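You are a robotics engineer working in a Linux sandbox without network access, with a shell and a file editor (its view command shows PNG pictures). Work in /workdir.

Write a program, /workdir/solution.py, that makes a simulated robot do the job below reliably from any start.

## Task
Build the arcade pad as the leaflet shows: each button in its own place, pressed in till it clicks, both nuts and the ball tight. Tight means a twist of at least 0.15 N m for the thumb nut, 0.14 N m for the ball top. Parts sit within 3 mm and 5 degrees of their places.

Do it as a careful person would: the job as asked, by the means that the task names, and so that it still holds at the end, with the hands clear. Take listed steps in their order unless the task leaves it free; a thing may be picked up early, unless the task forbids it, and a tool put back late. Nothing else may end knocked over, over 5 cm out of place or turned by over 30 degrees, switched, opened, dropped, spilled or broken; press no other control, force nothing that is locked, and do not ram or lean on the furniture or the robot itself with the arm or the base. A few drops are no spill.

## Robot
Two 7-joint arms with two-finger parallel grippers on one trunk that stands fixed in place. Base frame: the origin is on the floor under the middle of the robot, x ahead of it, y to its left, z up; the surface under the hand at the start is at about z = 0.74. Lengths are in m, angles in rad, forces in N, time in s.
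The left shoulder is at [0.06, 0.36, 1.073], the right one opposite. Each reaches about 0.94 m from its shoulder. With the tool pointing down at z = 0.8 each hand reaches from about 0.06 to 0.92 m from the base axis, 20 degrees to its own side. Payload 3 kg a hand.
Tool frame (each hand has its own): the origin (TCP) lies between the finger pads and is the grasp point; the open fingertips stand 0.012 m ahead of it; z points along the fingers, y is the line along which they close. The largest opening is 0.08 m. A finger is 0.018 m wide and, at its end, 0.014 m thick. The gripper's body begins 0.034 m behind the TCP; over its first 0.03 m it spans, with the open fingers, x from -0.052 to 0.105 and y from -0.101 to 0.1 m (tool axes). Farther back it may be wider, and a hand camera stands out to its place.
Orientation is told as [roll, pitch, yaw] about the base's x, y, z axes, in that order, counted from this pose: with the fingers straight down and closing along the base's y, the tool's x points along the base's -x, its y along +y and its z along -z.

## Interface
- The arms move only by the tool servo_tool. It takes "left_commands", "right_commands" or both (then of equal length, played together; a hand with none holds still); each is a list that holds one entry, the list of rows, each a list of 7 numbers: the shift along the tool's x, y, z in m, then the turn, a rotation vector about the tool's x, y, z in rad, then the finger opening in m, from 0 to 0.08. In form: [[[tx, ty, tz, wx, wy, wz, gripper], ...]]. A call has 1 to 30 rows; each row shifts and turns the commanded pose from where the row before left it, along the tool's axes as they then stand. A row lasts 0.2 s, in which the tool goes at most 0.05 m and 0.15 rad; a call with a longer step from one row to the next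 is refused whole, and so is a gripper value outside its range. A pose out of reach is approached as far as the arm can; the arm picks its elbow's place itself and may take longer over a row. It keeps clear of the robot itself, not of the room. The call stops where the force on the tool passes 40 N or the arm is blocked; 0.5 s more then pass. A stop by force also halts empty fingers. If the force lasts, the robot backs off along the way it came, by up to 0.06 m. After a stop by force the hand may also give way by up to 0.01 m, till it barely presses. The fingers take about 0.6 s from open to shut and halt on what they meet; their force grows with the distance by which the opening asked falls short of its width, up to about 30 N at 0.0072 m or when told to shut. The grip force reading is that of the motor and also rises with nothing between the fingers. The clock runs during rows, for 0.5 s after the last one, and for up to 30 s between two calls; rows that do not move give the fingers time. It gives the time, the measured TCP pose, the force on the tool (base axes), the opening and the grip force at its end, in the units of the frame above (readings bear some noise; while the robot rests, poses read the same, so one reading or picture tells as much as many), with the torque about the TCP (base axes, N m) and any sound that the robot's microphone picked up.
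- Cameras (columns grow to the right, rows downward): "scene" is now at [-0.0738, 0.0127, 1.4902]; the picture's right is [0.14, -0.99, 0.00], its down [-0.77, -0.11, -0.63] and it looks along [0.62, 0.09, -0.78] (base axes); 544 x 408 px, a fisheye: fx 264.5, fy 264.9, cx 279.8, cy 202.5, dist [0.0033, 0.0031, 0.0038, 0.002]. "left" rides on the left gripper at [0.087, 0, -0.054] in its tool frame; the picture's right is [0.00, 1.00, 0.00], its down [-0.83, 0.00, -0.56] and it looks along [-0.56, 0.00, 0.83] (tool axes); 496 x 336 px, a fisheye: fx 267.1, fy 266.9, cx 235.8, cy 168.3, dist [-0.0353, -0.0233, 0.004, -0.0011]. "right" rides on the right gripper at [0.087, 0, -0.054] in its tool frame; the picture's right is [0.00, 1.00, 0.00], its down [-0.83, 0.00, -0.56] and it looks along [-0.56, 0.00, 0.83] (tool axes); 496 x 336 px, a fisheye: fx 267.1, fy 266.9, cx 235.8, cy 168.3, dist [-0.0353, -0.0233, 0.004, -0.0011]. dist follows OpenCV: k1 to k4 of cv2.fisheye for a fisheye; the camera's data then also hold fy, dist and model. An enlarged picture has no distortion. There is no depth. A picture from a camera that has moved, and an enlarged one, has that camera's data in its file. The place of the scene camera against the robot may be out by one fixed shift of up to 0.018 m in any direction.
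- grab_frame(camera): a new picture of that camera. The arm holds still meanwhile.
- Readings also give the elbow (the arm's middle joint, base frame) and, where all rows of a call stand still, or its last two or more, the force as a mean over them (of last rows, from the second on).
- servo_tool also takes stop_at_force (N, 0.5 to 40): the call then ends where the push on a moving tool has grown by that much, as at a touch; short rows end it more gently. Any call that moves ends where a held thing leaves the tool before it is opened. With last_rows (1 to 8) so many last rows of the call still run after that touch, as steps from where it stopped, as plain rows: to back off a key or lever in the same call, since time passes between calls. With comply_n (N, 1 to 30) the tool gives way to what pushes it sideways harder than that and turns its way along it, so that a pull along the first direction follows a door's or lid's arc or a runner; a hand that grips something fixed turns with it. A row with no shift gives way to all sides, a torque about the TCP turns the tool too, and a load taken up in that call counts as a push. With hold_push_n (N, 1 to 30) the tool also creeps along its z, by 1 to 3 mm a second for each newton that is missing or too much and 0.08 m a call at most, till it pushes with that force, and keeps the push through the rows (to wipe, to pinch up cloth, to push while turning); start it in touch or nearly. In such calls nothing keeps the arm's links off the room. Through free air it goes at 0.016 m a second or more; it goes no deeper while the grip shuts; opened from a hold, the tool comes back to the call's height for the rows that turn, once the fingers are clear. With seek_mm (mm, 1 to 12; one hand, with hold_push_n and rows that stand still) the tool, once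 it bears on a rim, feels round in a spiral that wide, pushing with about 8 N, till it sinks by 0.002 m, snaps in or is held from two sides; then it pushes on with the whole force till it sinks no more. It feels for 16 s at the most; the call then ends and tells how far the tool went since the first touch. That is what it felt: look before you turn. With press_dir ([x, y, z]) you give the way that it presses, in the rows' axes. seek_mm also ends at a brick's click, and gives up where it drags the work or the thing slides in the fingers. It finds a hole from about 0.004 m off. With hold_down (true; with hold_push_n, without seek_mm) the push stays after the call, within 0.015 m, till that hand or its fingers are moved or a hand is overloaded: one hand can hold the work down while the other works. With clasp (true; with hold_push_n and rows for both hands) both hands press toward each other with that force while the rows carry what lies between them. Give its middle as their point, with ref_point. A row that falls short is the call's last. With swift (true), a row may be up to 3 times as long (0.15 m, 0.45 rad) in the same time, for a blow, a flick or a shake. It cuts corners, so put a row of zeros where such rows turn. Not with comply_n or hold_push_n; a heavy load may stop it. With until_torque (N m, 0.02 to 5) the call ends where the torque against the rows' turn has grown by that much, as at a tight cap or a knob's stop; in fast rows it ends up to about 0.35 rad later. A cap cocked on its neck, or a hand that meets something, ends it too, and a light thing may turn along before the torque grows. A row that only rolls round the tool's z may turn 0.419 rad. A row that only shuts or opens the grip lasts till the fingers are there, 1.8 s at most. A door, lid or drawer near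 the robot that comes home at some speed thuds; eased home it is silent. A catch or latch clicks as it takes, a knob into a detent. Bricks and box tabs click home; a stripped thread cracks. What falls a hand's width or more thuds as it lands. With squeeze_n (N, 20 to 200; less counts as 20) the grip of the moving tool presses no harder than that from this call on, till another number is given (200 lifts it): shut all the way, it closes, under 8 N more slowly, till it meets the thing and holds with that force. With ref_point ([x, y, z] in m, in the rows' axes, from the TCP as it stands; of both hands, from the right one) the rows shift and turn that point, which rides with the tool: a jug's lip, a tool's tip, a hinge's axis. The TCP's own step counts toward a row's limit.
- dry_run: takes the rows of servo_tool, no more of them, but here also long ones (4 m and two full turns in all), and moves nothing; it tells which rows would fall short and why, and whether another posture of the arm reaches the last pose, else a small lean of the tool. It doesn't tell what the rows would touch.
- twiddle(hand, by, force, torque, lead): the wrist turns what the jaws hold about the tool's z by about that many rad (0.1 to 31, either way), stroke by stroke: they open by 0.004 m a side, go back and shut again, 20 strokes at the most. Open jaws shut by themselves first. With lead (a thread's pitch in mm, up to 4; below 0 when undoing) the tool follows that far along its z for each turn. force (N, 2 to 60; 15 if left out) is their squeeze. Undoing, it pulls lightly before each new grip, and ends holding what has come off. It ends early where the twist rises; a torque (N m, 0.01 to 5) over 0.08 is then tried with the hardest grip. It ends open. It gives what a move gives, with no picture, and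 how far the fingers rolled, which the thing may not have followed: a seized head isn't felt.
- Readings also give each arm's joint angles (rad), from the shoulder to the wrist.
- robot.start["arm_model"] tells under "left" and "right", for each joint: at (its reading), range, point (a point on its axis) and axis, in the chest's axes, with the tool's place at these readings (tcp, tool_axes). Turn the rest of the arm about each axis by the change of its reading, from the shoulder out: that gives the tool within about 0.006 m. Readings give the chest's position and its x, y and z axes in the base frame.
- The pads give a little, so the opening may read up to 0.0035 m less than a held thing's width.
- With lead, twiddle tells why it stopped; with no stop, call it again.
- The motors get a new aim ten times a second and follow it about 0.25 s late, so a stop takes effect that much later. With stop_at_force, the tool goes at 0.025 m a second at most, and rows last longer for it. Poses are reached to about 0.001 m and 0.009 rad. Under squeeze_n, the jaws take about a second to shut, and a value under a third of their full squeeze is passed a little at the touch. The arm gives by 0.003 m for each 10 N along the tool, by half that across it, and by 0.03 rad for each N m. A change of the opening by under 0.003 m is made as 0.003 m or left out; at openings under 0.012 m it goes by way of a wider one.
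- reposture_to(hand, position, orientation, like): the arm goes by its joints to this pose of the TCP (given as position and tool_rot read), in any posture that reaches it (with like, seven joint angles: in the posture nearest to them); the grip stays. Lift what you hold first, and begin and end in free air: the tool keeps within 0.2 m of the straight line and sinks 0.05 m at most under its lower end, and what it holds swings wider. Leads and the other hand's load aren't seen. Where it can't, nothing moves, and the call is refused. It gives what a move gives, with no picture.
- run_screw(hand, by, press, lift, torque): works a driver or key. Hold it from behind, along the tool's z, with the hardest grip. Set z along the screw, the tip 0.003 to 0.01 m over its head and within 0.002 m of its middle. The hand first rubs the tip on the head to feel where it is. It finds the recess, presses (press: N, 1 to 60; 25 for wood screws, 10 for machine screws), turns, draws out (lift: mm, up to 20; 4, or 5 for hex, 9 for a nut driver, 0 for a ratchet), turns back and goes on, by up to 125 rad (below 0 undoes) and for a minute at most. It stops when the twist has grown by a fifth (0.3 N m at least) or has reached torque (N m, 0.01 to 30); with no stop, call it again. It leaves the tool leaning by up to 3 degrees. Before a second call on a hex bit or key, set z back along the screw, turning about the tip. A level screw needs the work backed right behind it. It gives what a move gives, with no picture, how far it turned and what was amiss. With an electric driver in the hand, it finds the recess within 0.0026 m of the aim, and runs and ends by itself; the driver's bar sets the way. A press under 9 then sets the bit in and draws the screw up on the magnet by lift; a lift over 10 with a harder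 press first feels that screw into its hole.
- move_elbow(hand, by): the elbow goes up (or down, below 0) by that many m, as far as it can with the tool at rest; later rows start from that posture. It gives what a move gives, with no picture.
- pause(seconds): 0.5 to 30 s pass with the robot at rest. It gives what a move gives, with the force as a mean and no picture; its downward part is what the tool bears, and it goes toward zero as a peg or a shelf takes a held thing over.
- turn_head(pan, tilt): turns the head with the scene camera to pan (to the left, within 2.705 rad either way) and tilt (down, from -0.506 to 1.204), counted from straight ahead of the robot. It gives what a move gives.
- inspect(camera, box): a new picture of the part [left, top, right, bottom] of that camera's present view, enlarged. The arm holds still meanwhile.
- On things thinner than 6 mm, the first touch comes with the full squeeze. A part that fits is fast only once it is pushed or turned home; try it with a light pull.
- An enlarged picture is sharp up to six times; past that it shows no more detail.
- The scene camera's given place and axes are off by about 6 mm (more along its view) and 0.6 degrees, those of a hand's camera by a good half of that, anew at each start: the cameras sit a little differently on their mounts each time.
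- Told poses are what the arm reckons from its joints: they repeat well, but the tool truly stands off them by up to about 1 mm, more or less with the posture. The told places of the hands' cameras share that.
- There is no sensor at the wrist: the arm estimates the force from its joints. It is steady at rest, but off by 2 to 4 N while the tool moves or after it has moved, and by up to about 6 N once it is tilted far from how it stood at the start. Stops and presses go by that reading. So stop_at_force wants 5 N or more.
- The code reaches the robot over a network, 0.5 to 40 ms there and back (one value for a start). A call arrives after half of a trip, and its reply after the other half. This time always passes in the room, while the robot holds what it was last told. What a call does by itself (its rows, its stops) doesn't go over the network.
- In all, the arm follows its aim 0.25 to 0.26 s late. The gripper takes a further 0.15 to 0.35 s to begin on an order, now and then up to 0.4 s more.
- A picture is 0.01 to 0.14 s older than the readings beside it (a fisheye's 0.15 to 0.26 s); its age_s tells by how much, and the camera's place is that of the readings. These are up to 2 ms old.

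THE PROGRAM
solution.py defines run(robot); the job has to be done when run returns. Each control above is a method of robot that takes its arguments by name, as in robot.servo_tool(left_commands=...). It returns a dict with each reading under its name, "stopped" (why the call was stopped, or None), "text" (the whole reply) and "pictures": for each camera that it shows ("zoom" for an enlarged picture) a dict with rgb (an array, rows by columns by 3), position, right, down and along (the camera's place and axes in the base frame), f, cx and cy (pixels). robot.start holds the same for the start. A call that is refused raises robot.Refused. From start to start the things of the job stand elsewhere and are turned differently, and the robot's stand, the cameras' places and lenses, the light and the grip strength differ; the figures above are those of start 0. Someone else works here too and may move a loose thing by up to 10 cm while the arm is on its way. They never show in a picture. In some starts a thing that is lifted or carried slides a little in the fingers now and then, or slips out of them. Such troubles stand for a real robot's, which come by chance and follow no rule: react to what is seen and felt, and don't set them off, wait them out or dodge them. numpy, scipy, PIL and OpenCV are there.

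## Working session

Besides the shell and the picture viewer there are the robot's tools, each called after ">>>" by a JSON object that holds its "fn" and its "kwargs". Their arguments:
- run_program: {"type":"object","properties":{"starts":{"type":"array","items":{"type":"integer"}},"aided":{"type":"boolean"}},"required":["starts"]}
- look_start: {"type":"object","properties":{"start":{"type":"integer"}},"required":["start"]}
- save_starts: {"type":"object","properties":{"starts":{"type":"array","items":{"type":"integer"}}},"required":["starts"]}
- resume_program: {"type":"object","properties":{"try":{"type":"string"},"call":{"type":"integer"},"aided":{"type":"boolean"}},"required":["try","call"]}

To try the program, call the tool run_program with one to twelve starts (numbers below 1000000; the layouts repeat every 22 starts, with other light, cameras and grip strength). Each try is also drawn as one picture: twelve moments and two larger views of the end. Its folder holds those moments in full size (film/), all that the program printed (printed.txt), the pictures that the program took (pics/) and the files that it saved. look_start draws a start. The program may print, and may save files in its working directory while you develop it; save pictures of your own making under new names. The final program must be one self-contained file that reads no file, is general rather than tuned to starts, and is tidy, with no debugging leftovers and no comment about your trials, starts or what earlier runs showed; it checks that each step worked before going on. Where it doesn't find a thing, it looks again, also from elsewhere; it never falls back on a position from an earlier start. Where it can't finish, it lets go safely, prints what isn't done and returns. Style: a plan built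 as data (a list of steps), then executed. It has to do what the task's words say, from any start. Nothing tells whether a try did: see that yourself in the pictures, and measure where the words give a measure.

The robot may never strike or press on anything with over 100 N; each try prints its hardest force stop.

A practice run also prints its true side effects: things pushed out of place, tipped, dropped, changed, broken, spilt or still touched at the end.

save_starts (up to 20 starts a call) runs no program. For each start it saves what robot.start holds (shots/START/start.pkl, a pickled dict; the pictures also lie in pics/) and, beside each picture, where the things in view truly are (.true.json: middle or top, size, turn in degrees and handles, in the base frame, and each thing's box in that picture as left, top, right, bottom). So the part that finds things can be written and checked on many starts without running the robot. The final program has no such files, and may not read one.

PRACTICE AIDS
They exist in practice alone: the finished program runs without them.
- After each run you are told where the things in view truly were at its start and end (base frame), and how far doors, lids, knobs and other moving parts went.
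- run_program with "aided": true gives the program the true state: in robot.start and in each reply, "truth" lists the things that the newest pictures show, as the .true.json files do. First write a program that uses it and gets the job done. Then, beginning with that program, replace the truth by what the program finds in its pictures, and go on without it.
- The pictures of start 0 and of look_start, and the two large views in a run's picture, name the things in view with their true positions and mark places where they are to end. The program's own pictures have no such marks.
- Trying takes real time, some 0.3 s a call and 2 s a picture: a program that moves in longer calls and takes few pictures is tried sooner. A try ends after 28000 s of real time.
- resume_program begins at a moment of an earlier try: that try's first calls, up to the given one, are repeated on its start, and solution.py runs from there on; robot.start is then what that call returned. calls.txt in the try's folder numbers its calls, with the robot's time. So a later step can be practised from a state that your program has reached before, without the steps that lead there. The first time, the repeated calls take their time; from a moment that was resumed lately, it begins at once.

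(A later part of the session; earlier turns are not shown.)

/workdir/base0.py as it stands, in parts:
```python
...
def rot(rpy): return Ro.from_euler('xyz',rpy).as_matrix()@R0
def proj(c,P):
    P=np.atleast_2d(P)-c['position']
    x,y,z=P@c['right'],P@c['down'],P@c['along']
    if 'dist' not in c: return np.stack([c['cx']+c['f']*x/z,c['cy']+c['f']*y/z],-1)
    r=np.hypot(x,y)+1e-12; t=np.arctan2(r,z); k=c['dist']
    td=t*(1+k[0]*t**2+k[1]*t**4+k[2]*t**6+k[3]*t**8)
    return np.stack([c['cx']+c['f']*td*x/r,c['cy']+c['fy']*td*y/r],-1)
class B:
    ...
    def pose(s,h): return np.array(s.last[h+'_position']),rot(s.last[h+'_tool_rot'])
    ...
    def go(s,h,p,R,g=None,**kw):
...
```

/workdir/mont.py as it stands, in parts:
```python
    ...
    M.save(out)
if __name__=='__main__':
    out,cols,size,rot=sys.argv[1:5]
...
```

>>> {"fn": "run_program", "kwargs": {"starts": [0]}}

```text
start 0: the program ran to its end; ended at 83 s after 83 calls; force stops 0; side effects: none; picture: runs/005_start0/film.png
truly, at the start (base frame, m): lever unit middle [0.514, 0.237, 0.774], turned 23.0 degrees; lever plate middle [0.755, 0.295, 0.756], turned -103.0 degrees; shaft sleeve middle [0.868, 0.389, 0.759], turned 29.0 degrees; dust washer middle [0.725, 0.401, 0.761], turned -90.0 degrees; thumb nut middle [0.699, 0.471, 0.748], turned -132.0 degrees; thumb nut middle [0.598, 0.359, 0.748], turned -83.0 degrees; ball top middle [0.628, 0.546, 0.756], turned 116.0 degrees; large red pushbutton middle [0.871, -0.225, 0.755], turned 130.0 degrees; large red pushbutton middle [0.658, -0.353, 0.755], turned -135.0 degrees; large yellow pushbutton middle [0.521, -0.068, 0.755], turned -70.0 degrees; large yellow pushbutton middle [0.583, -0.28, 0.755], turned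 149.0 degrees; large green pushbutton middle [0.487, -0.386, 0.755], turned 113.0 degrees; large green pushbutton middle [0.671, -0.191, 0.755], turned -60.0 degrees; large blue pushbutton middle [0.826, 0.037, 0.755], turned 29.0 degrees; large blue pushbutton middle [0.492, 0.079, 0.755], turned 17.0 degrees; small white pushbutton middle [0.605, -0.148, 0.755], turned 54.0 degrees
truly, at the end (base frame, m): lever unit middle [0.514, 0.237, 0.774], turned 23.0 degrees; lever plate middle [0.755, 0.295, 0.756], turned -103.0 degrees; shaft sleeve middle [0.868, 0.389, 0.759], turned 29.0 degrees; dust washer middle [0.725, 0.401, 0.761], turned -90.0 degrees; thumb nut middle [0.699, 0.471, 0.748], turned -132.0 degrees; thumb nut middle [0.598, 0.359, 0.748], turned -83.0 degrees; ball top middle [0.628, 0.546, 0.756], turned 116.0 degrees; large red pushbutton middle [0.871, -0.225, 0.755], turned 130.0 degrees; large red pushbutton middle [0.658, -0.353, 0.755], turned -135.0 degrees; large yellow pushbutton middle [0.521, -0.068, 0.755], turned -70.0 degrees; large yellow pushbutton middle [0.583, -0.28, 0.755], turned 149.0 degrees; large green pushbutton middle [0.487, -0.386, 0.755], turned 113.0 degrees; large green pushbutton middle [0.671, -0.191, 0.755], turned -60.0 degrees; large blue pushbutton middle [0.826, 0.037, 0.755], turned 29.0 degrees; large blue pushbutton middle [0.492, 0.079, 0.755], turned 17.0 degrees; small white pushbutton middle [0.605, -0.148, 0.755], turned 54.0 degrees
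0.84 0 every row is in reach ['stopped', 'text', 'every row is in reach', 'pictures']
0.84 -0.2 every row is in reach 
0.84 -0.4 every row is in reach 
0.86 0 every row is in reach 
0.86 -0.2 every row is in reach 
0.86 -0.4 every row is in reach 
0.88 0 left hand would fall short: row 1 (row 1: the arm is stretched; short by 0.02 m and 0.0 rad; no clear posture reaches the last pose from here; it does with the tool turned by [0.0, -0.524, 0.0] rad about the base axes) 
0.88 -0.2 every row is in reach 
0.88 -0.4 every row is in reach 
0.9 0 left hand would fall short: row 1 (row 1: the arm is stretched; short by 0.041 m and 0.0 rad; no clear posture reaches the last pose from here) 
0.9 -0.2 every row is in reach 
0.9 -0.4 every row is in reach 
0.93 0 left hand would fall short: row 1 (row 1: the arm is stretched; short by 0.073 m and 0.0 rad; no clear posture reaches the last pose from here) 
0.93 -0.2 left hand would fall short: row 1 (row 1: the arm is stretched; short by 0.037 m and 0.017 rad; no clear posture reaches the last pose from here) 
0.93 -0.4 left hand would fall short: row 1 (row 1: the arm is stretched; short by 0.005 m and 0.0 rad; no clear posture reaches the last pose from here)
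```

```bash
cd /workdir; cat > g1.py <<'EOF'
import pickle,numpy as np,cv2
from base0 import *
D=pickle.load(open('runs/005_start0/data.pkl','rb'))
def ortho(c,z,x0,x1,y0,y1,res):
    xs=np.arange(x1,x0,-res); ys=np.arange(y1,y0,-res)
    X,Y=np.meshgrid(xs,ys,indexing='ij')
    uv=proj(c,np.stack([X.ravel(),Y.ravel(),np.full(X.size,z)],1)).astype(np.float32).reshape(*X.shape,2)
    return cv2.remap(c['rgb'],uv[...,0],uv[...,1],cv2.INTER_LINEAR)
if __name__=='__main__':
    for z in np.arange(.776,.796,.002):
        a=[cv2.cvtColor(ortho(D[i]['pic'],z,.62,.76,-.06,.08,.0005),cv2.COLOR_RGB2GRAY).astype(np.float32) for i in (6,7)]
        print(round(z,3),cv2.phaseCorrelate(a[0],a[1]))
    o=ortho(D[0]['pic'],.785,.56,.80,-.12,.26,.0003)
    for k in range(0,40):
        y=int((.26-(-.12+k*.01))/.0003); cv2.line(o,(y,0),(y,8),(255,255,0)); 
        if k%2==0: cv2.putText(o,'%d'%round(-12+k),(y-8,22),0,.4,(255,255,0))
        x=int((.8-(.56+k*.01))/.0003); cv2.line(o,(0,x),(8,x),(255,255,0)); cv2.putText(o,'%d'%round(56+k),(10,x+4),0,.4,(255,255,0))
    cv2.imwrite('m.png',o[...,::-1])
    f=[d for d in D if d['tag']=='finger']
    cv2.imwrite('m2.png',np.vstack([np.hstack([cv2.resize(d['pic']['rgb'],(380,380)) for d in f[:5]]),np.hstack([cv2.resize(d['pic']['rgb'],(380,380)) for d in f[5:]])])[...,::-1])
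    print([ (d['last'][d['hand']+'_gripper_width'],d['pic']['f']) for d in f])
EOF
python3 g1.py
```

```text
0.776 ((0.011955577589674249, 1.2162420420400224), 0.03874933923146239)
0.778 ((0.34741281153003456, -1.4803984219999506), 0.021735085519375624)
0.78 ((10.33807830857208, 17.339696390412072), -0.00418523259828856)
0.782 ((-0.791621158670182, 1.6938107104624862), 0.016695086234881553)
0.784 ((-2.01254932714491, 1.9902975016067899), 0.014391228464650518)
0.786 ((0.11424472523074769, 1.939140908101109), 0.03120570970170292)
0.788 ((-1.3902894110246962, -0.4458570541678455), 0.02249923900321678)
0.79 ((-0.36547574747274325, 0.3169223964729042), 0.07647670888238484)
0.792 ((-3.699213814966498, 0.9127684434268986), 0.025874992395624703)
0.794 ((0.3018703803975882, -1.2470717501916226), 0.3028429275677528)
0.796 ((0.4438968833702006, 0.2470863672008079), 0.5784227632813983)
[(0.08, 910.3), (0.08, 888.4), (0.0399, 1043.6), (0.0399, 1027.9), (0.0, 1149.6), (0.08, 904.3), (0.08, 881.9), (0.0399, 1031.2), (0.0399, 1023.6), (0.0, 1138.7)]
```

View /workdir/m.png

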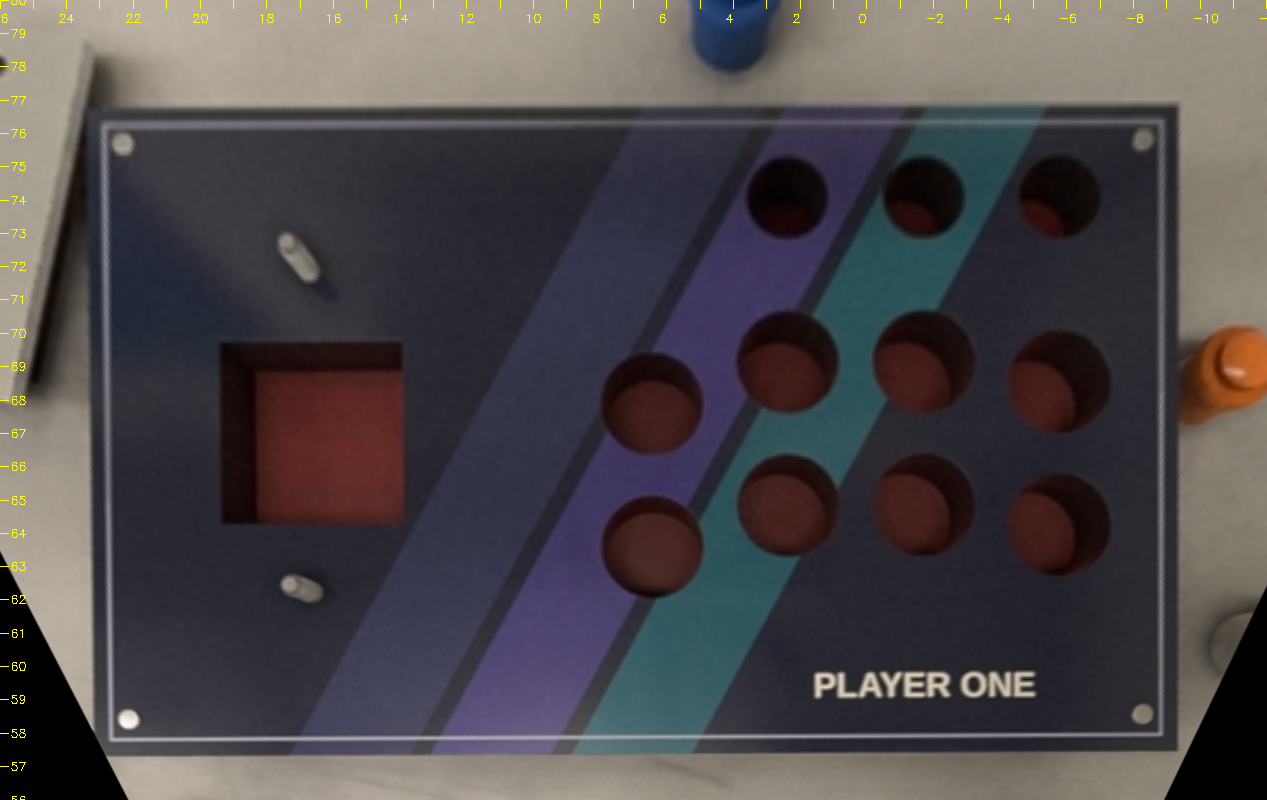

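View /workdir/m2.png

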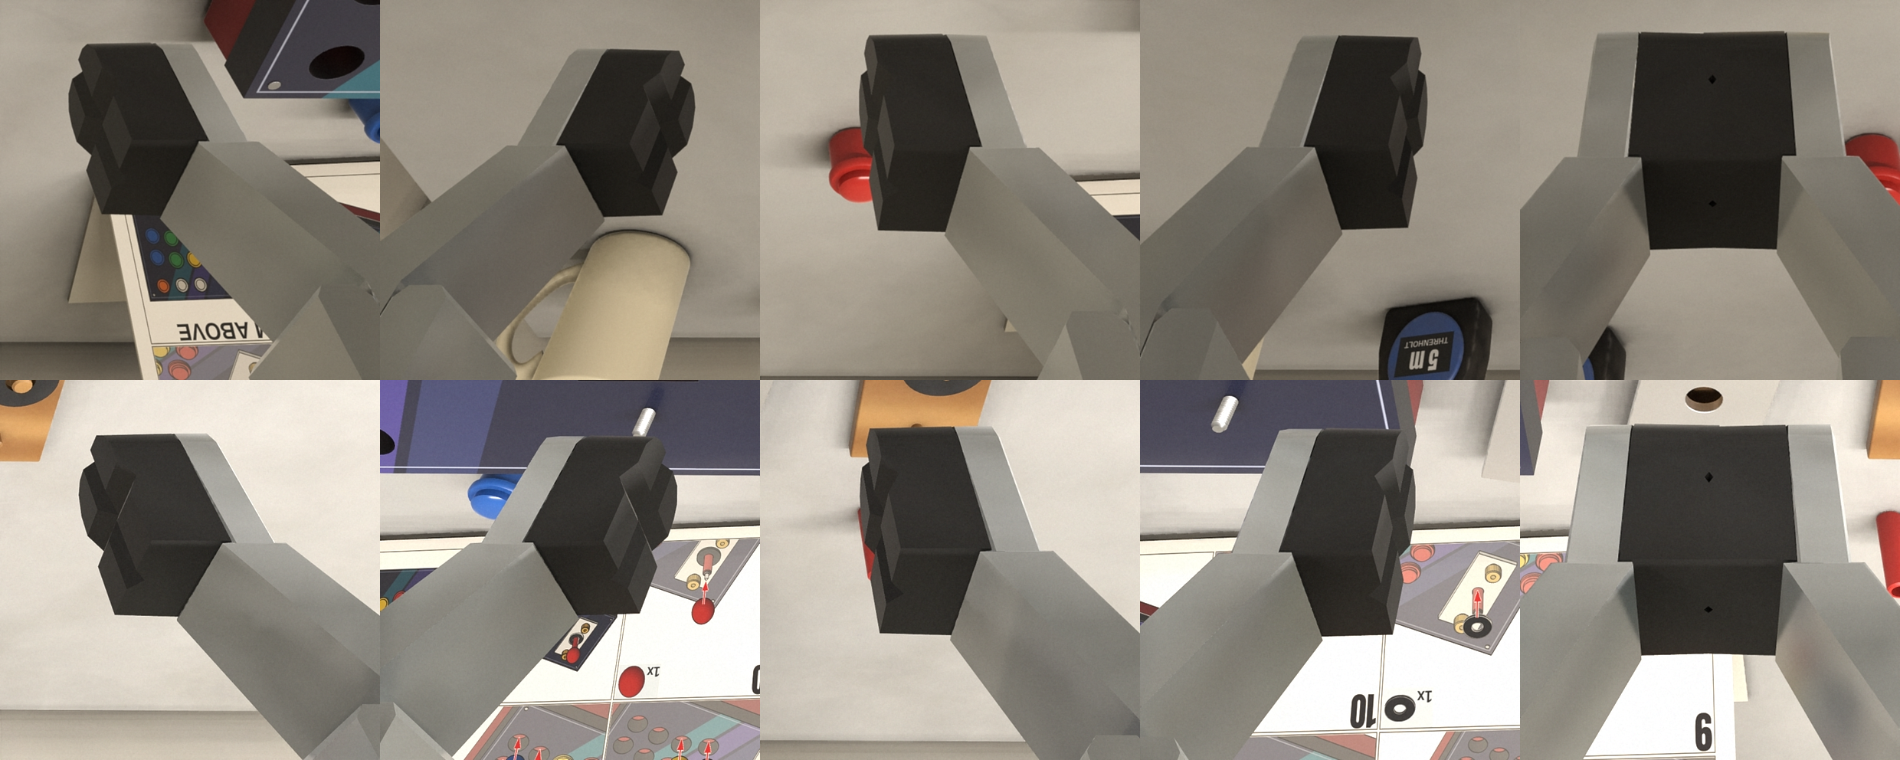

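```bash
mkdir -p /workdir/src; cd /workdir; cat > g2.py <<'EOF'
import pickle,numpy as np,cv2
from scipy.optimize import least_squares
from scipy.spatial.transform import Rotation as Ro
from base0 import *
D=pickle.load(open('runs/005_start0/data.pkl','rb'))
def circ(c,r,n=40):
    a=np.arange(n)*2*np.pi/n; return np.stack([c[0]+r*np.cos(a),c[1]+r*np.sin(a),0*a],1),np.stack([np.cos(a),np.sin(a),0*a],1)
def rect(c,a,b,n=30):
    t=np.linspace(-.93,.93,n);o=np.ones(n);z=0*t
    P=np.vstack([np.stack([a*o,b*t,z],1),np.stack([-a*o,b*t,z],1),np.stack([a*t,b*o,z],1),np.stack([a*t,-b*o,z],1)])+[c[0],c[1],0]
    return P,np.repeat([[1.,0,0],[-1,0,0],[0,1,0],[0,-1,0]],n,0)
g0=np.array([68,-45,68,-85,68,-125,8,-5,-34,-5,20,-45,-22,-45,20,-85,-22,-85,14,-125,-28,-125, 15,12, 0,95,26.7,26.7, 90.3,155.3,89.2,154.2,95,160])/1000
def model(g):
    L=[circ(g[2*i:2*i+2],g[23] if i<3 else g[22]) for i in range(11)]+[rect(g[24:26],g[26],g[27],20),rect((0,0),g[28],g[29]),rect((0,0),g[30],g[31]),rect((0,0),g[32],g[33])]
    pol=np.concatenate([np.full(len(l[0]),p) for l,p in zip(L,[0]*12+[-1,1,0])])
    return np.vstack([l[0] for l in L]),np.vstack([l[1] for l in L]),pol
def measure(c,P,N,pol,L):
    u=proj(c,P); t=proj(c,P+1e-4*np.cross([0,0,1],N))-u; t/=np.linalg.norm(t,axis=1,keepdims=True)
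    n=np.stack([-t[:,1],t[:,0]],1); n*=np.sign(((proj(c,P+1e-4*N)-u)*n).sum(1))[:,None]
    s=np.arange(-L-1,L+1.01,.5); im=cv2.GaussianBlur(np.sqrt(c['rgb'].astype(np.float32)+8),(0,0),.7)
    pr=0
    for k in(-1.5,0,1.5):
        q=(u[:,None]+n[:,None]*s[None,:,None]+t[:,None]*k).astype(np.float32); pr=pr+cv2.remap(im,q[...,0],q[...,1],cv2.INTER_LINEAR)/3
    d=pr[:,2:]-pr[:,:-2]; s=s[1:-1]; m=np.linalg.norm(d,axis=2)
    m=np.where(pol[:,None]!=0,np.maximum(0,d.sum(2)*pol[:,None]/1.7),m)
    pk=(m[:,1:-1]>=m[:,2:])&(m[:,1:-1]>m[:,:-2])
    i=(np.minimum(m[:,1:-1],.6)*pk*np.exp(-.5*(s[1:-1]/L*1.3)**2)).argmax(1)+1; r=np.arange(len(i))
    a,b,e=m[r,i-1],m[r,i],m[r,i+1]; off=s[i]+.5*np.clip(.5*(a-e)/(a-2*b+e-1e-9),-1,1)
    ok=(b>.1)&pk[r,i-1]&(u.min(1)>L+3)&(u.max(1)<496-L-3)
    return u+n*off[:,None],n,ok
def place(x,P): return P@Ro.from_rotvec(x[3:6]).as_matrix().T+x[:3]
if __name__=='__main__':
  V=[d for d in D if d['tag'] in('yaw','mv')]
  X=[];g=g0.copy()
  for rnd in range(3):
    M=[]
    P,N,pol=model(g)
    for k,d in enumerate(V):
        c=d['pic']
        if rnd==0:
            best=None
            for dx in(-.004,0,.004):
              for dy in(-.004,0,.004):
                x=np.array([.669+dx,.0695+dy,.789,0,0,-.007])
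                for L in(10,6,4,2.5):
                    q,n,ok=measure(c,place(x,P),N,pol,L)
                    x=least_squares(lambda x:np.r_[((proj(c,place(x,P))-q)*n).sum(1)[ok],x[3:5]*300],x,loss='cauchy',f_scale=L/4,x_scale=.001,max_nfev=6).x
                r=((proj(c,place(x,P))-q)*n).sum(1); sc=(ok&(abs(r)<.7)).sum()
                if best is None or sc>best[0]: best=(sc,x)
            X.append(best[1])
        x=X[k]
        for L in(2.5,2):
            q,n,ok=measure(c,place(x,P),N,pol,L)
            x=least_squares(lambda x:((proj(c,place(x,P))-q)*n).sum(1)[ok],x,loss='cauchy',f_scale=.3,x_scale=.001).x
        X[k]=x; r=((proj(c,place(x,P))-q)*n).sum(1); ok&=abs(r)<1.5; M.append((q,n,ok))
        if rnd==2: print(k,d['hand'],np.round(x[:3]*1000,2),np.round(np.degrees(x[3:]),2),ok.sum(),np.median(abs(r[ok])).round(2))
    def res(g):
        P=model(g)[0]; return np.concatenate([((proj(d['pic'],place(x,P))-q)*n).sum(1)[ok] for d,x,(q,n,ok) in zip(V,X,M)])
    g=least_squares(res,g,loss='cauchy',f_scale=.3,x_scale=.001).x
    print(np.round(g*1000,2))
  pickle.dump((X,g),open('g2.pkl','wb'))
EOF
time python3 g2.py
```

```text
[ 6.8130e+01 -4.5060e+01  6.8120e+01 -8.5130e+01  6.8140e+01 -1.2514e+02
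  8.0400e+00 -4.9900e+00 -3.3960e+01 -4.9700e+00  2.0030e+01 -4.5000e+01
 -2.1960e+01 -4.4980e+01  2.0010e+01 -8.5010e+01 -2.2010e+01 -8.4940e+01
  1.4020e+01 -1.2502e+02 -2.8010e+01 -1.2501e+02  1.4930e+01  1.1810e+01
 -3.0000e-02  9.4940e+01  2.6620e+01  2.6830e+01  9.0740e+01  1.5606e+02
  8.9180e+01  1.5408e+02  9.4910e+01  1.5996e+02]
[ 6.8110e+01 -4.5060e+01  6.8110e+01 -8.5120e+01  6.8110e+01 -1.2513e+02
  8.0600e+00 -4.9900e+00 -3.3950e+01 -4.9700e+00  2.0050e+01 -4.5000e+01
 -2.1950e+01 -4.4980e+01  2.0010e+01 -8.5010e+01 -2.2010e+01 -8.4940e+01
  1.4020e+01 -1.2502e+02 -2.8010e+01 -1.2501e+02  1.4930e+01  1.1810e+01
 -5.0000e-02  9.4930e+01  2.6610e+01  2.6840e+01  9.0750e+01  1.5608e+02
  8.9200e+01  1.5407e+02  9.4900e+01  1.5997e+02]
0 right [669.04  69.42 789.28] [ 0.11 -0.51  0.29] 878 0.11
1 right [665.65  68.31 788.32] [-0.11  0.02  0.26] 813 0.18
2 right [667.35  72.14 787.21] [ 0.08 -0.17  0.45] 829 0.12
3 right [666.47  72.37 787.56] [ 0.09 -0.05  0.08] 770 0.16
4 right [667.9   69.52 789.26] [-0.13 -0.23  0.13] 492 0.14
5 right [667.37  68.99 787.98] [-0.03 -0.19  0.31] 664 0.13
6 right [664.62  69.51 785.58] [0.02 0.17 0.3 ] 812 0.17
7 right [668.73  68.87 789.03] [-0.13 -0.11  0.28] 835 0.2
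8 right [667.05  72.39 788.89] [ 0.03 -0.19  0.27] 489 0.18
9 right [664.62  68.04 787.62] [-0.15 -0.01  0.4 ] 641 0.09
10 left [662.63  67.61 792.97] [-0.12  0.28 -0.4 ] 866 0.08
11 left [661.84  70.22 792.8 ] [ 0.22  0.33 -0.4 ] 804 0.09
12 left [665.52  65.78 793.34] [-0.33 -0.07 -0.26] 810 0.11
13 left [665.97  67.19 792.56] [-0.16 -0.18 -0.62] 739 0.16
14 left [662.3   68.37 793.39] [-0.2   0.34 -0.52] 455 0.13
15 left [664.59  68.32 793.57] [-0.23  0.17 -0.27] 651 0.11
16 left [661.73  68.73 791.78] [ 0.09  0.85 -0.66] 822 0.11
17 left [662.96  67.04 792.48] [-0.04  0.17 -0.38] 820 0.11
18 left [665.25  67.32 793.51] [-0.35 -0.12 -0.38] 444 0.17
19 left [663.8   71.04 794.79] [ 0.34  0.39 -0.48] 641 0.11
[ 6.8110e+01 -4.5060e+01  6.8100e+01 -8.5120e+01  6.8100e+01 -1.2513e+02
  8.0600e+00 -5.0000e+00 -3.3950e+01 -4.9700e+00  2.0050e+01 -4.5000e+01
 -2.1950e+01 -4.4980e+01  2.0010e+01 -8.5010e+01 -2.2000e+01 -8.4940e+01
  1.4020e+01 -1.2502e+02 -2.8010e+01 -1.2501e+02  1.4920e+01  1.1800e+01
 -5.0000e-02  9.4930e+01  2.6610e+01  2.6850e+01  9.0750e+01  1.5610e+02
  8.9200e+01  1.5408e+02  9.4900e+01  1.5997e+02]
real	0m8.774s
user	0m10.033s
sys	0m0.689s
```

```bash
cd /workdir; cat > g3.py <<'EOF'
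from g2 import *
np.set_printoptions(suppress=True,linewidth=160,precision=3)
X,g=pickle.load(open('g2.pkl','rb'))
V=[d for d in D if d['tag'] in('yaw','mv')]
P,N,pol=model(g)
def axes(c): return np.stack([c['right'],c['down'],c['along']],1)
def corr(c,h,e=np.zeros(6)):
    A=axes(c); c=dict(c); A2=Ro.from_rotvec(e[3:]).as_matrix()@A@Ro.from_rotvec(h[3:]).as_matrix()
    c.update(position=c['position']+A@h[:3]+e[:3],right=A2[:,0],down=A2[:,1],along=A2[:,2]); return c
H={}
for hand in('right','left'):
  allk=[k for k,d in enumerate(V) if d['hand']==hand]
  for k in allk[:10]:
    d=V[k];R=rot(d['last'][hand+'_tool_rot']);p=np.array(d['last'][hand+'_position'])
    if k in allk[:4]: print('mount',R.T@(d['pic']['position']-p)*1000,(R.T@axes(d['pic']))[:,2],d['last'][hand+'_joint angles'])
  for ks in (allk[:4],[allk[i] for i in(0,1,3,6,7)],allk):
    M=[measure(V[k]['pic'],place(X[k],P),N,pol,2) for k in ks]
    def res(x):
        out=[]
        for j,(k,(q,n,ok)) in enumerate(zip(ks,M)):
            e=x[12+6*j:18+6*j]
            r=((proj(corr(V[k]['pic'],x[:6],e),place(x[6:12],P))-q)*n).sum(1)[ok]
            out+= [r/np.sqrt(1+(r/.4)**2)/.6,e[:3]/.0002,e[3:]/.0005]
        return np.concatenate(out+[x[:3]/.004,x[3:6]/.007,x[9:11]/.002])
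    x0=np.r_[np.zeros(6),X[ks[0]],np.zeros(6*len(ks))]
    def res0(x): return np.concatenate([((proj(corr(V[k]['pic'],x[:6]),place(x[6:12],P))-q)*n).sum(1)[ok] for k,(q,n,ok) in zip(ks,M)]+[x[:3]/.004])
    x0[:12]=least_squares(res0,x0[:12],loss='soft_l1',x_scale=.001).x
    s=least_squares(res,x0,x_scale=.001); x=s.x; sd=np.sqrt(np.diag(np.linalg.inv(s.jac.T@s.jac)))
    A=rot([0,0,0]).T@axes(V[allk[0]]['pic'])
    print(hand,len(ks),'h',A@x[:3]*1000,np.degrees(x[3:6]),'sd',sd[:3]*1000,'case',x[6:9]*1000,np.degrees(x[9:12]))
  print(x[12:].reshape(-1,6)*1000); H[hand]=x[:12]
pickle.dump(H,open('g3.pkl','wb'))
EOF
time python3 g3.py
```

```text
mount [ 86.302   0.868 -53.003] [-0.563  0.002  0.827] [0.494, 0.726, 0.157, 1.29, -0.117, 1.136, 0.661]
mount [ 86.959   0.577 -53.026] [-0.563  0.001  0.827] [0.599, 0.721, 0.005, 1.29, -0.002, 1.129, 1.506]
mount [ 86.005   0.057 -52.829] [-0.562  0.     0.827] [0.396, 0.742, 0.297, 1.286, -0.223, 1.147, -0.197]
mount [ 86.202  -0.303 -53.073] [-0.562 -0.001  0.827] [0.3, 0.768, 0.438, 1.281, -0.326, 1.161, -1.033]
right 4 h [1.673 0.93  0.677] [ 0.143  0.013 -0.053] sd [0.641 2.245 3.303] case [665.725  70.484 787.232] [ 0.005 -0.104  0.333]
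right 5 h [ 2.367  1.211 -4.246] [-0.041 -0.04   0.16 ] sd [0.225 0.3   0.345] case [665.532  70.297 792.306] [ 0.012 -0.181  0.081]
right 10 h [ 2.104  1.233 -4.464] [ 0.039 -0.043  0.23 ] sd [0.134 0.256 0.339] case [665.448  70.445 792.54 ] [ 0.055 -0.112  0.071]
[[-0.867 -0.155 -0.889 -0.911  2.227  0.055]
 [ 0.134 -0.337 -0.18  -0.142 -0.243  0.165]
 [ 0.172 -0.547  0.744 -0.428 -0.606 -1.558]
 [-0.037  0.446  0.369  0.829 -0.018  1.419]
 [ 0.029 -0.177 -0.769  0.076  0.658  0.761]
 [-0.067  0.249 -0.018  0.301  0.135 -0.084]
 [ 0.444  0.093  1.163  0.179 -1.637  0.096]
 [ 0.171  0.322  0.06   0.532 -0.267  0.042]
 [-0.172  0.227 -0.651  0.059  0.191  0.07 ]
 [ 0.194 -0.121  0.173  0.246 -0.5   -0.881]]
mount [ 86.301   0.227 -52.6  ] [-0.563  0.001  0.827] [0.346, 0.506, 0.129, 1.648, -0.075, 0.993, 0.496]
mount [ 86.822   0.639 -52.212] [-0.562  0.     0.827] [0.232, 0.525, 0.269, 1.642, -0.164, 0.997, -0.34]
mount [ 85.971  -0.156 -52.328] [-0.563  0.001  0.826] [0.473, 0.51, -0.019, 1.644, 0.014, 0.986, 1.351]
mount [ 86.241  -0.388 -52.675] [-0.562 -0.     0.827] [0.878, 0.564, -0.504, 1.637, 0.311, 1.025, 2.072]
left 4 h [-0.915  0.792 -2.309] [-0.339  0.183  0.041] sd [0.616 2.242 3.295] case [664.695  68.984 795.794] [ 0.034 -0.032 -0.331]
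left 5 h [-0.632  1.69   0.039] [-0.329 -0.168  0.314] sd [0.212 0.286 0.335] case [664.225  68.923 793.081] [ 0.014 -0.001 -0.812]
left 10 h [-0.739  0.484 -0.   ] [-0.377  0.187 -0.089] sd [0.131 0.249 0.332] case [664.786  69.082 793.712] [-0.014 -0.081 -0.212]
[[-0.012  0.241  0.171  0.268 -0.068  0.197]
 [ 0.5   -0.085  0.351 -0.199 -0.966  0.093]
 [-0.917  0.68  -0.273  0.867  1.407 -0.898]
 [ 0.467  0.124  0.307 -0.044 -0.586  1.158]
 [ 0.319 -0.23  -0.017 -0.253 -0.168  0.814]
 [-1.087 -0.172 -0.631  0.316  1.605 -1.022]
 [ 0.421 -0.769  1.003 -2.103 -1.513  0.817]
 [ 0.253  0.663 -0.063  0.564  0.36   0.358]
 [ 0.323 -0.006  0.006 -0.1   -0.489 -0.122]
 [-0.267 -0.446 -0.854  0.045 -0.012 -0.058]]
real	0m19.633s
user	0m38.776s
sys	0m0.135s
```

```bash
cd /workdir; cp base0.py solution.py; cat >> solution.py <<'EOF'
def run(robot):
    np.set_printoptions(suppress=True,linewidth=160,precision=2)
    b=B(robot); data=[]
    def snap(h,box,tag):
        b.last=robot.pause(seconds=1)
        r=robot.inspect(camera=h,box=box)['pictures']['zoom'] if box else robot.grab_frame(camera=h)['pictures'][h]
        data.append(dict(tag=tag,hand=h,pic=r,last={k:v for k,v in b.last.items() if k!='pictures'}))
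    b.go('left',[.55,.42,1.05],rot([0,0,0]))
    for h in ('right','left'):
        if h=='left': b.go('right',[.55,-.42,1.05],rot([0,0,0]))
        for yaw in (0,-.9,.9,1.8):
            b.go(h,[.67,.06,.96],rot([0,0,yaw])); a=b.pose(h); snap(h,[80,0,400,300],'yaw'); c=b.pose(h)
            print(h,(a[0]-[.67,.06,.96])*1000,(c[0]-[.67,.06,.96])*1000,b.last[h+'_tool_rot'])
        for p,rpy in (([.67,.16,.89],[0,0,0]),([.67,-.03,.89],[0,0,0]),([.62,.06,1.0],[0,.5,0]),([.6,.06,.92],[0,-.35,0]),([.67,.13,.9],[0,0,1.57]),([.67,0,.9],[0,0,-1.2])):
            b.go(h,p,rot(rpy)); a=b.pose(h); snap(h,[80,0,400,300],'mv'); c=b.pose(h)
            print(h,(a[0]-p)*1000,(c[0]-p)*1000,b.last[h+'_tool_rot'])
    h='left'
    b.go(h,[.67,.12,.87],rot([0,0,0])); snap(h,[80,0,400,300],'small'); p0,R=b.pose(h); c0=data[-1]['pic']['position']; tot=np.zeros(3)
    for d in ([0,0,0],[0,0,0],[.0003,0,0],[.0003,0,0],[.0003,0,0],[-.0005,0,0],[0,.0005,0],[0,.0005,0],[0,-.001,0],[0,0,.005],[0,0,.005],[0,0,-.01]):
        b.last=robot.servo_tool(left_commands=[[[*d,0,0,0,.08]]+[[0,0,0,0,0,0,.08]]*2]); a=b.pose(h)[0]; tot+=R@d
        snap(h,[80,0,400,300],'small')
        print(tot*1000,(a-p0)*1000,(b.pose(h)[0]-p0)*1000,(data[-1]['pic']['position']-c0)*1000,b.last['left_wrist_force'])
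    pickle.dump(data,open('data.pkl','wb'))
EOF
cat > last.sh <<'EOF'
ls -d /workdir/runs/* | tail -1
EOF
```

```text
(no output)
```

>>> {"fn": "run_program", "kwargs": {"starts": [0]}}

```text
start 0: the program ran to its end; ended at 127 s after 101 calls; force stops 0; side effects: none; picture: runs/006_start0/film.png
truly, at the start (base frame, m): lever unit middle [0.514, 0.237, 0.774], turned 23.0 degrees; lever plate middle [0.755, 0.295, 0.756], turned -103.0 degrees; shaft sleeve middle [0.868, 0.389, 0.759], turned 29.0 degrees; dust washer middle [0.725, 0.401, 0.761], turned -90.0 degrees; thumb nut middle [0.699, 0.471, 0.748], turned -132.0 degrees; thumb nut middle [0.598, 0.359, 0.748], turned -83.0 degrees; ball top middle [0.628, 0.546, 0.756], turned 116.0 degrees; large red pushbutton middle [0.871, -0.225, 0.755], turned 130.0 degrees; large red pushbutton middle [0.658, -0.353, 0.755], turned -135.0 degrees; large yellow pushbutton middle [0.521, -0.068, 0.755], turned -70.0 degrees; large yellow pushbutton middle [0.583, -0.28, 0.755], turned 149.0 degrees; large green pushbutton middle [0.487, -0.386, 0.755], turned 113.0 degrees; large green pushbutton middle [0.671, -0.191, 0.755], turned -60.0 degrees; large blue pushbutton middle [0.826, 0.037, 0.755], turned 29.0 degrees; large blue pushbutton middle [0.492, 0.079, 0.755], turned 17.0 degrees; small white pushbutton middle [0.605, -0.148, 0.755], turned 54.0 degrees
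truly, at the end (base frame, m): lever unit middle [0.514, 0.237, 0.774], turned 23.0 degrees; lever plate middle [0.755, 0.295, 0.756], turned -103.0 degrees; shaft sleeve middle [0.868, 0.389, 0.759], turned 29.0 degrees; dust washer middle [0.725, 0.401, 0.761], turned -90.0 degrees; thumb nut middle [0.699, 0.471, 0.748], turned -132.0 degrees; thumb nut middle [0.598, 0.359, 0.748], turned -83.0 degrees; ball top middle [0.628, 0.546, 0.756], turned 116.0 degrees; large red pushbutton middle [0.871, -0.225, 0.755], turned 130.0 degrees; large red pushbutton middle [0.658, -0.353, 0.755], turned -135.0 degrees; large yellow pushbutton middle [0.521, -0.068, 0.755], turned -70.0 degrees; large yellow pushbutton middle [0.583, -0.28, 0.755], turned 149.0 degrees; large green pushbutton middle [0.487, -0.386, 0.755], turned 113.0 degrees; large green pushbutton middle [0.671, -0.191, 0.755], turned -60.0 degrees; large blue pushbutton middle [0.826, 0.037, 0.755], turned 29.0 degrees; large blue pushbutton middle [0.492, 0.079, 0.755], turned 17.0 degrees; small white pushbutton middle [0.605, -0.148, 0.755], turned 54.0 degrees
right [ 0.2  0.1 -0.4] [ 0.  -0.2 -0.5] [0.0, 0.0, 0.0]
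right [ 0.9 -0.2  0.5] [ 0.9 -0.1  0.5] [0.0, 0.0, -0.901]
right [ 0.1 -0.5  0.5] [-0.1 -0.1  0.6] [-0.003, 0.002, 0.902]
right [0.2 0.1 0. ] [0.2 0.  0.1] [0.0, -0.004, 1.801]
right [0.1 0.1 0. ] [ 0.2 -0.1  0.1] [0.0, 0.002, -0.003]
right [-0.1 -0.3  0.8] [ 0.  -0.1 -0.2] [0.0, 0.002, -0.004]
right [-0.5 -0.6  0.1] [-0.8 -0.5 -0.1] [0.0, 0.496, 0.0]
right [ 0.  -0.4  0.5] [-0.2  0.   0.3] [0.004, -0.344, 0.002]
right [-0.1  0.4  0. ] [0.2 0.3 0.2] [-0.002, -0.002, 1.571]
right [-0.3 -0.4  0.4] [-0.3 -0.3  0.3] [0.005, -0.005, -1.202]
left [ 0.5  3.2 -0.4] [ 0.5  3.  -0.2] [0.0, 0.0, -0.002]
left [-0.3 -1.9  0. ] [-0.3 -1.7 -0.1] [0.003, 0.0, -0.894]
left [ 0.   0.2 -0.3] [ 0.   0.  -0.2] [0.0, 0.0, 0.895]
left [-0.1 -0.3 -0.7] [ 0.1  0.  -0.7] [0.002, 0.003, 1.799]
left [-0.2  0.3  1. ] [-0.3  0.3  1.2] [0.0, 0.002, 0.007]
left [-1.1 -0.5 -0.9] [-0.8  0.  -0.6] [0.002, -0.005, 0.0]
left [ 0.8 -0.1  0.1] [ 0.9 -0.1  0.7] [0.002, 0.504, -0.007]
left [-0.1 -0.2  0.8] [ 0.2 -0.3 -0.3] [-0.005, -0.349, 0.01]
left [ 0.3 -0.3  0.8] [ 0.2 -0.2  0.7] [-0.002, -0.002, 1.567]
left [ 0.2  0.2 -0.2] [ 0.   0.1 -0.1] [0.003, 0.0, -1.2]
[0. 0. 0.] [0. 0. 0.] [0. 0. 0.] [0. 0. 0.] [0.1, 0.0, -2.2]
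[0. 0. 0.] [0.  0.1 0. ] [0. 0. 0.] [0. 0. 0.] [0.2, 0.2, -2.4]
[-0.3 -0.   0. ] [0.  0.1 0. ] [0. 0. 0.] [0. 0. 0.] [0.2, 0.1, -2.4]
[-0.6 -0.   0. ] [0.  0.1 0. ] [0. 0. 0.] [0. 0. 0.] [-0.1, -0.1, -2.3]
[-0.9 -0.   0. ] [-0.8 -0.2  0. ] [-0.8 -0.2 -0.1] [-1.  -0.2  0.3] [0.6, 0.7, -2.3]
[-0.4 -0.   0. ] [ 0.2  0.2 -0.1] [0.2 0.1 0. ] [ 0.  -0.2  0.2] [0.3, 1.0, -1.8]
[-0.4  0.5  0. ] [ 0.2  0.1 -0.1] [0.2 0.1 0. ] [ 0.  -0.2  0.2] [0.1, 1.0, -1.8]
[-0.4  1.   0. ] [-0.3  1.3 -0.1] [-0.4  1.3 -0.2] [-0.1  0.7  0.3] [0.0, 0.1, -1.2]
[-0.4 -0.   0. ] [ 0.2  0.  -0.3] [ 0.2  0.  -0.2] [-0.1  0.1  0.2] [-1.2, 0.0, -2.2]
[-0.42  0.01 -5.  ] [ 0.1  0.1 -5.1] [ 0.1  0.1 -5.1] [ 0.2 -0.1 -4.5] [0.9, 0.7, -3.5]
[ -0.43   0.03 -10.  ] [ 0.1  0.1 -9.7] [ 0.1  0.1 -9.7] [ 0.2 -0.1 -9.4] [-0.6, -0.8, 0.3]
[-0.4 -0.   0. ] [ 0.2  0.  -0.3] [ 0.2  0.  -0.4] [ 0.2 -0.1 -0.1] [-0.5, 0.2, -2.5]
```

```bash
cd /workdir; head -20 $(sh last.sh)/printed.txt; sed -i 's/005_start0/006_start0/' g2.py; python3 g2.py | tail -26 | head -20; python3 g3.py
```

```text
right [ 0.2  0.1 -0.4] [ 0.  -0.2 -0.5] [0.0, 0.0, 0.0]
right [ 0.9 -0.2  0.5] [ 0.9 -0.1  0.5] [0.0, 0.0, -0.901]
right [ 0.1 -0.5  0.5] [-0.1 -0.1  0.6] [-0.003, 0.002, 0.902]
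right [0.2 0.1 0. ] [0.2 0.  0.1] [0.0, -0.004, 1.801]
right [0.1 0.1 0. ] [ 0.2 -0.1  0.1] [0.0, 0.002, -0.003]
right [-0.1 -0.3  0.8] [ 0.  -0.1 -0.2] [0.0, 0.002, -0.004]
right [-0.5 -0.6  0.1] [-0.8 -0.5 -0.1] [0.0, 0.496, 0.0]
right [ 0.  -0.4  0.5] [-0.2  0.   0.3] [0.004, -0.344, 0.002]
right [-0.1  0.4  0. ] [0.2 0.3 0.2] [-0.002, -0.002, 1.571]
right [-0.3 -0.4  0.4] [-0.3 -0.3  0.3] [0.005, -0.005, -1.202]
left [ 0.5  3.2 -0.4] [ 0.5  3.  -0.2] [0.0, 0.0, -0.002]
left [-0.3 -1.9  0. ] [-0.3 -1.7 -0.1] [0.003, 0.0, -0.894]
left [ 0.   0.2 -0.3] [ 0.   0.  -0.2] [0.0, 0.0, 0.895]
left [-0.1 -0.3 -0.7] [ 0.1  0.  -0.7] [0.002, 0.003, 1.799]
left [-0.2  0.3  1. ] [-0.3  0.3  1.2] [0.0, 0.002, 0.007]
left [-1.1 -0.5 -0.9] [-0.8  0.  -0.6] [0.002, -0.005, 0.0]
left [ 0.8 -0.1  0.1] [ 0.9 -0.1  0.7] [0.002, 0.504, -0.007]
left [-0.1 -0.2  0.8] [ 0.2 -0.3 -0.3] [-0.005, -0.349, 0.01]
left [ 0.3 -0.3  0.8] [ 0.2 -0.2  0.7] [-0.002, -0.002, 1.567]
left [ 0.2  0.2 -0.2] [ 0.   0.1 -0.1] [0.003, 0.0, -1.2]
0 right [668.23  68.96 787.67] [-0.07 -0.2   0.28] 878 0.13
1 right [666.33  67.26 787.84] [-0.15 -0.02  0.24] 813 0.17
2 right [668.1   71.52 787.78] [ 0.07 -0.21  0.28] 829 0.11
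3 right [666.48  72.98 787.88] [ 0.12 -0.04  0.25] 774 0.18
4 right [668.28  69.11 788.27] [-0.18 -0.17  0.25] 492 0.13
5 right [667.1   69.19 787.99] [-0.04 -0.18  0.3 ] 659 0.12
6 right [666.44  69.56 787.26] [ 0.1  -0.28  0.26] 807 0.19
7 right [669.07  69.2  789.11] [-0.13 -0.14  0.25] 825 0.19
8 right [666.93  72.57 787.93] [ 0.09 -0.08  0.26] 490 0.19
9 right [664.89  67.71 787.72] [-0.15  0.05  0.25] 641 0.09
10 left [662.53  67.93 793.22] [-0.11  0.27 -0.36] 866 0.08
11 left [661.88  70.16 793.38] [ 0.21  0.34 -0.4 ] 804 0.09
12 left [664.86  67.11 792.97] [-0.3  -0.   -0.38] 821 0.1
13 left [666.99  68.16 793.18] [-0.29 -0.21 -0.36] 744 0.16
14 left [662.31  67.85 793.57] [-0.17  0.29 -0.36] 461 0.13
15 left [663.64  68.13 793.25] [-0.06  0.26 -0.33] 650 0.11
16 left [663.62  67.1  792.89] [-0.22  0.23 -0.28] 823 0.1
17 left [662.15  67.84 792.18] [-0.01  0.28 -0.35] 818 0.11
18 left [665.98  68.11 793.44] [-0.38 -0.17 -0.33] 454 0.16
19 left [662.69  70.57 793.65] [ 0.31  0.29 -0.36] 640 0.11
mount [ 85.9   0.6 -53. ] [-0.563 -0.     0.827] [0.492, 0.724, 0.157, 1.293, -0.115, 1.133, 0.66]
mount [ 86.493   0.634 -53.3  ] [-0.562  0.002  0.827] [0.599, 0.721, 0.005, 1.29, -0.003, 1.131, 1.504]
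mount [ 85.704   0.256 -53.13 ] [-0.563 -0.001  0.826] [0.398, 0.74, 0.295, 1.288, -0.222, 1.145, -0.19]
mount [ 86.13   -0.718 -53.145] [-0.561 -0.001  0.828] [0.298, 0.766, 0.44, 1.286, -0.326, 1.157, -1.042]
right 4 h [2.14  0.956 0.162] [0.114 0.06  0.038] sd [0.642 2.247 3.301] case [665.677  70.169 787.456] [-0.008 -0.052  0.26 ]
right 5 h [ 2.136  1.392 -3.46 ] [ 0.113 -0.083  0.221] sd [0.219 0.291 0.34 ] case [665.724  70.213 791.128] [-0.009 -0.05   0.03 ]
right 10 h [ 2.015  1.352 -3.458] [ 0.128 -0.081  0.265] sd [0.131 0.25  0.332] case [665.591  70.271 791.173] [-0.005 -0.032 -0.001]
[[-0.129  0.023  0.213 -0.031  0.144 -0.162]
 [-0.164  0.164  0.068  0.118  0.174  0.197]
 [ 0.002 -0.068  0.112 -0.064 -0.026 -0.084]
 [-0.166  0.012  0.014  0.127  0.255  0.248]
 [ 0.089 -0.021 -0.161  0.32   0.073 -0.028]
 [ 0.302 -0.088 -0.172 -0.127 -0.133 -0.295]
 [-0.053  0.047  0.113  0.04   0.096  0.137]
 [-0.121 -0.031 -0.111 -0.285  0.095 -0.16 ]
 [ 0.106  0.068 -0.097  0.129 -0.103 -0.025]
 [ 0.135 -0.107  0.022 -0.104 -0.259  0.043]]
mount [ 86.301   0.427 -52.7  ] [-0.562  0.001  0.827] [0.344, 0.508, 0.127, 1.649, -0.075, 0.99, 0.496]
mount [ 86.942   0.353 -52.999] [-0.562  0.001  0.827] [0.232, 0.524, 0.269, 1.642, -0.162, 0.997, -0.337]
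mount [ 85.849   0.128 -52.6  ] [-0.562 -0.     0.827] [0.471, 0.506, -0.017, 1.646, 0.012, 0.988, 1.346]
mount [ 86.138  -0.561 -52.743] [-0.562 -0.     0.827] [0.883, 0.567, -0.513, 1.639, 0.319, 1.019, 2.068]
left 4 h [-0.744  1.259 -0.086] [-0.342  0.143  0.053] sd [0.615 2.245 3.312] case [664.634  69.788 793.8  ] [ 0.025 -0.038 -0.345]
left 5 h [-0.735  0.969  2.937] [-0.346  0.262 -0.162] sd [0.205 0.277 0.331] case [664.614  69.707 790.748] [ 0.008 -0.057 -0.09 ]
left 10 h [-0.659  0.892  2.952] [-0.35   0.29  -0.192] sd [0.126 0.24  0.322] case [664.556  69.72  790.756] [ 0.006 -0.053 -0.042]
[[ 0.059 -0.038 -0.023 -0.085 -0.011 -0.026]
 [-0.014 -0.021 -0.1   -0.063 -0.071  0.38 ]
 [-0.011 -0.07   0.148 -0.179  0.025  0.241]
 [-0.054  0.074 -0.075  0.037  0.058  0.111]
 [ 0.157  0.13  -0.1    0.316 -0.054 -0.008]
 [-0.113 -0.078 -0.182 -0.188  0.291 -0.149]
 [ 0.01  -0.016  0.121 -0.168  0.     0.224]
 [-0.029 -0.026  0.126  0.053  0.024 -0.276]
 [-0.017 -0.031  0.115  0.231  0.015 -0.223]
 [ 0.012  0.078 -0.032  0.047 -0.287 -0.136]]
```

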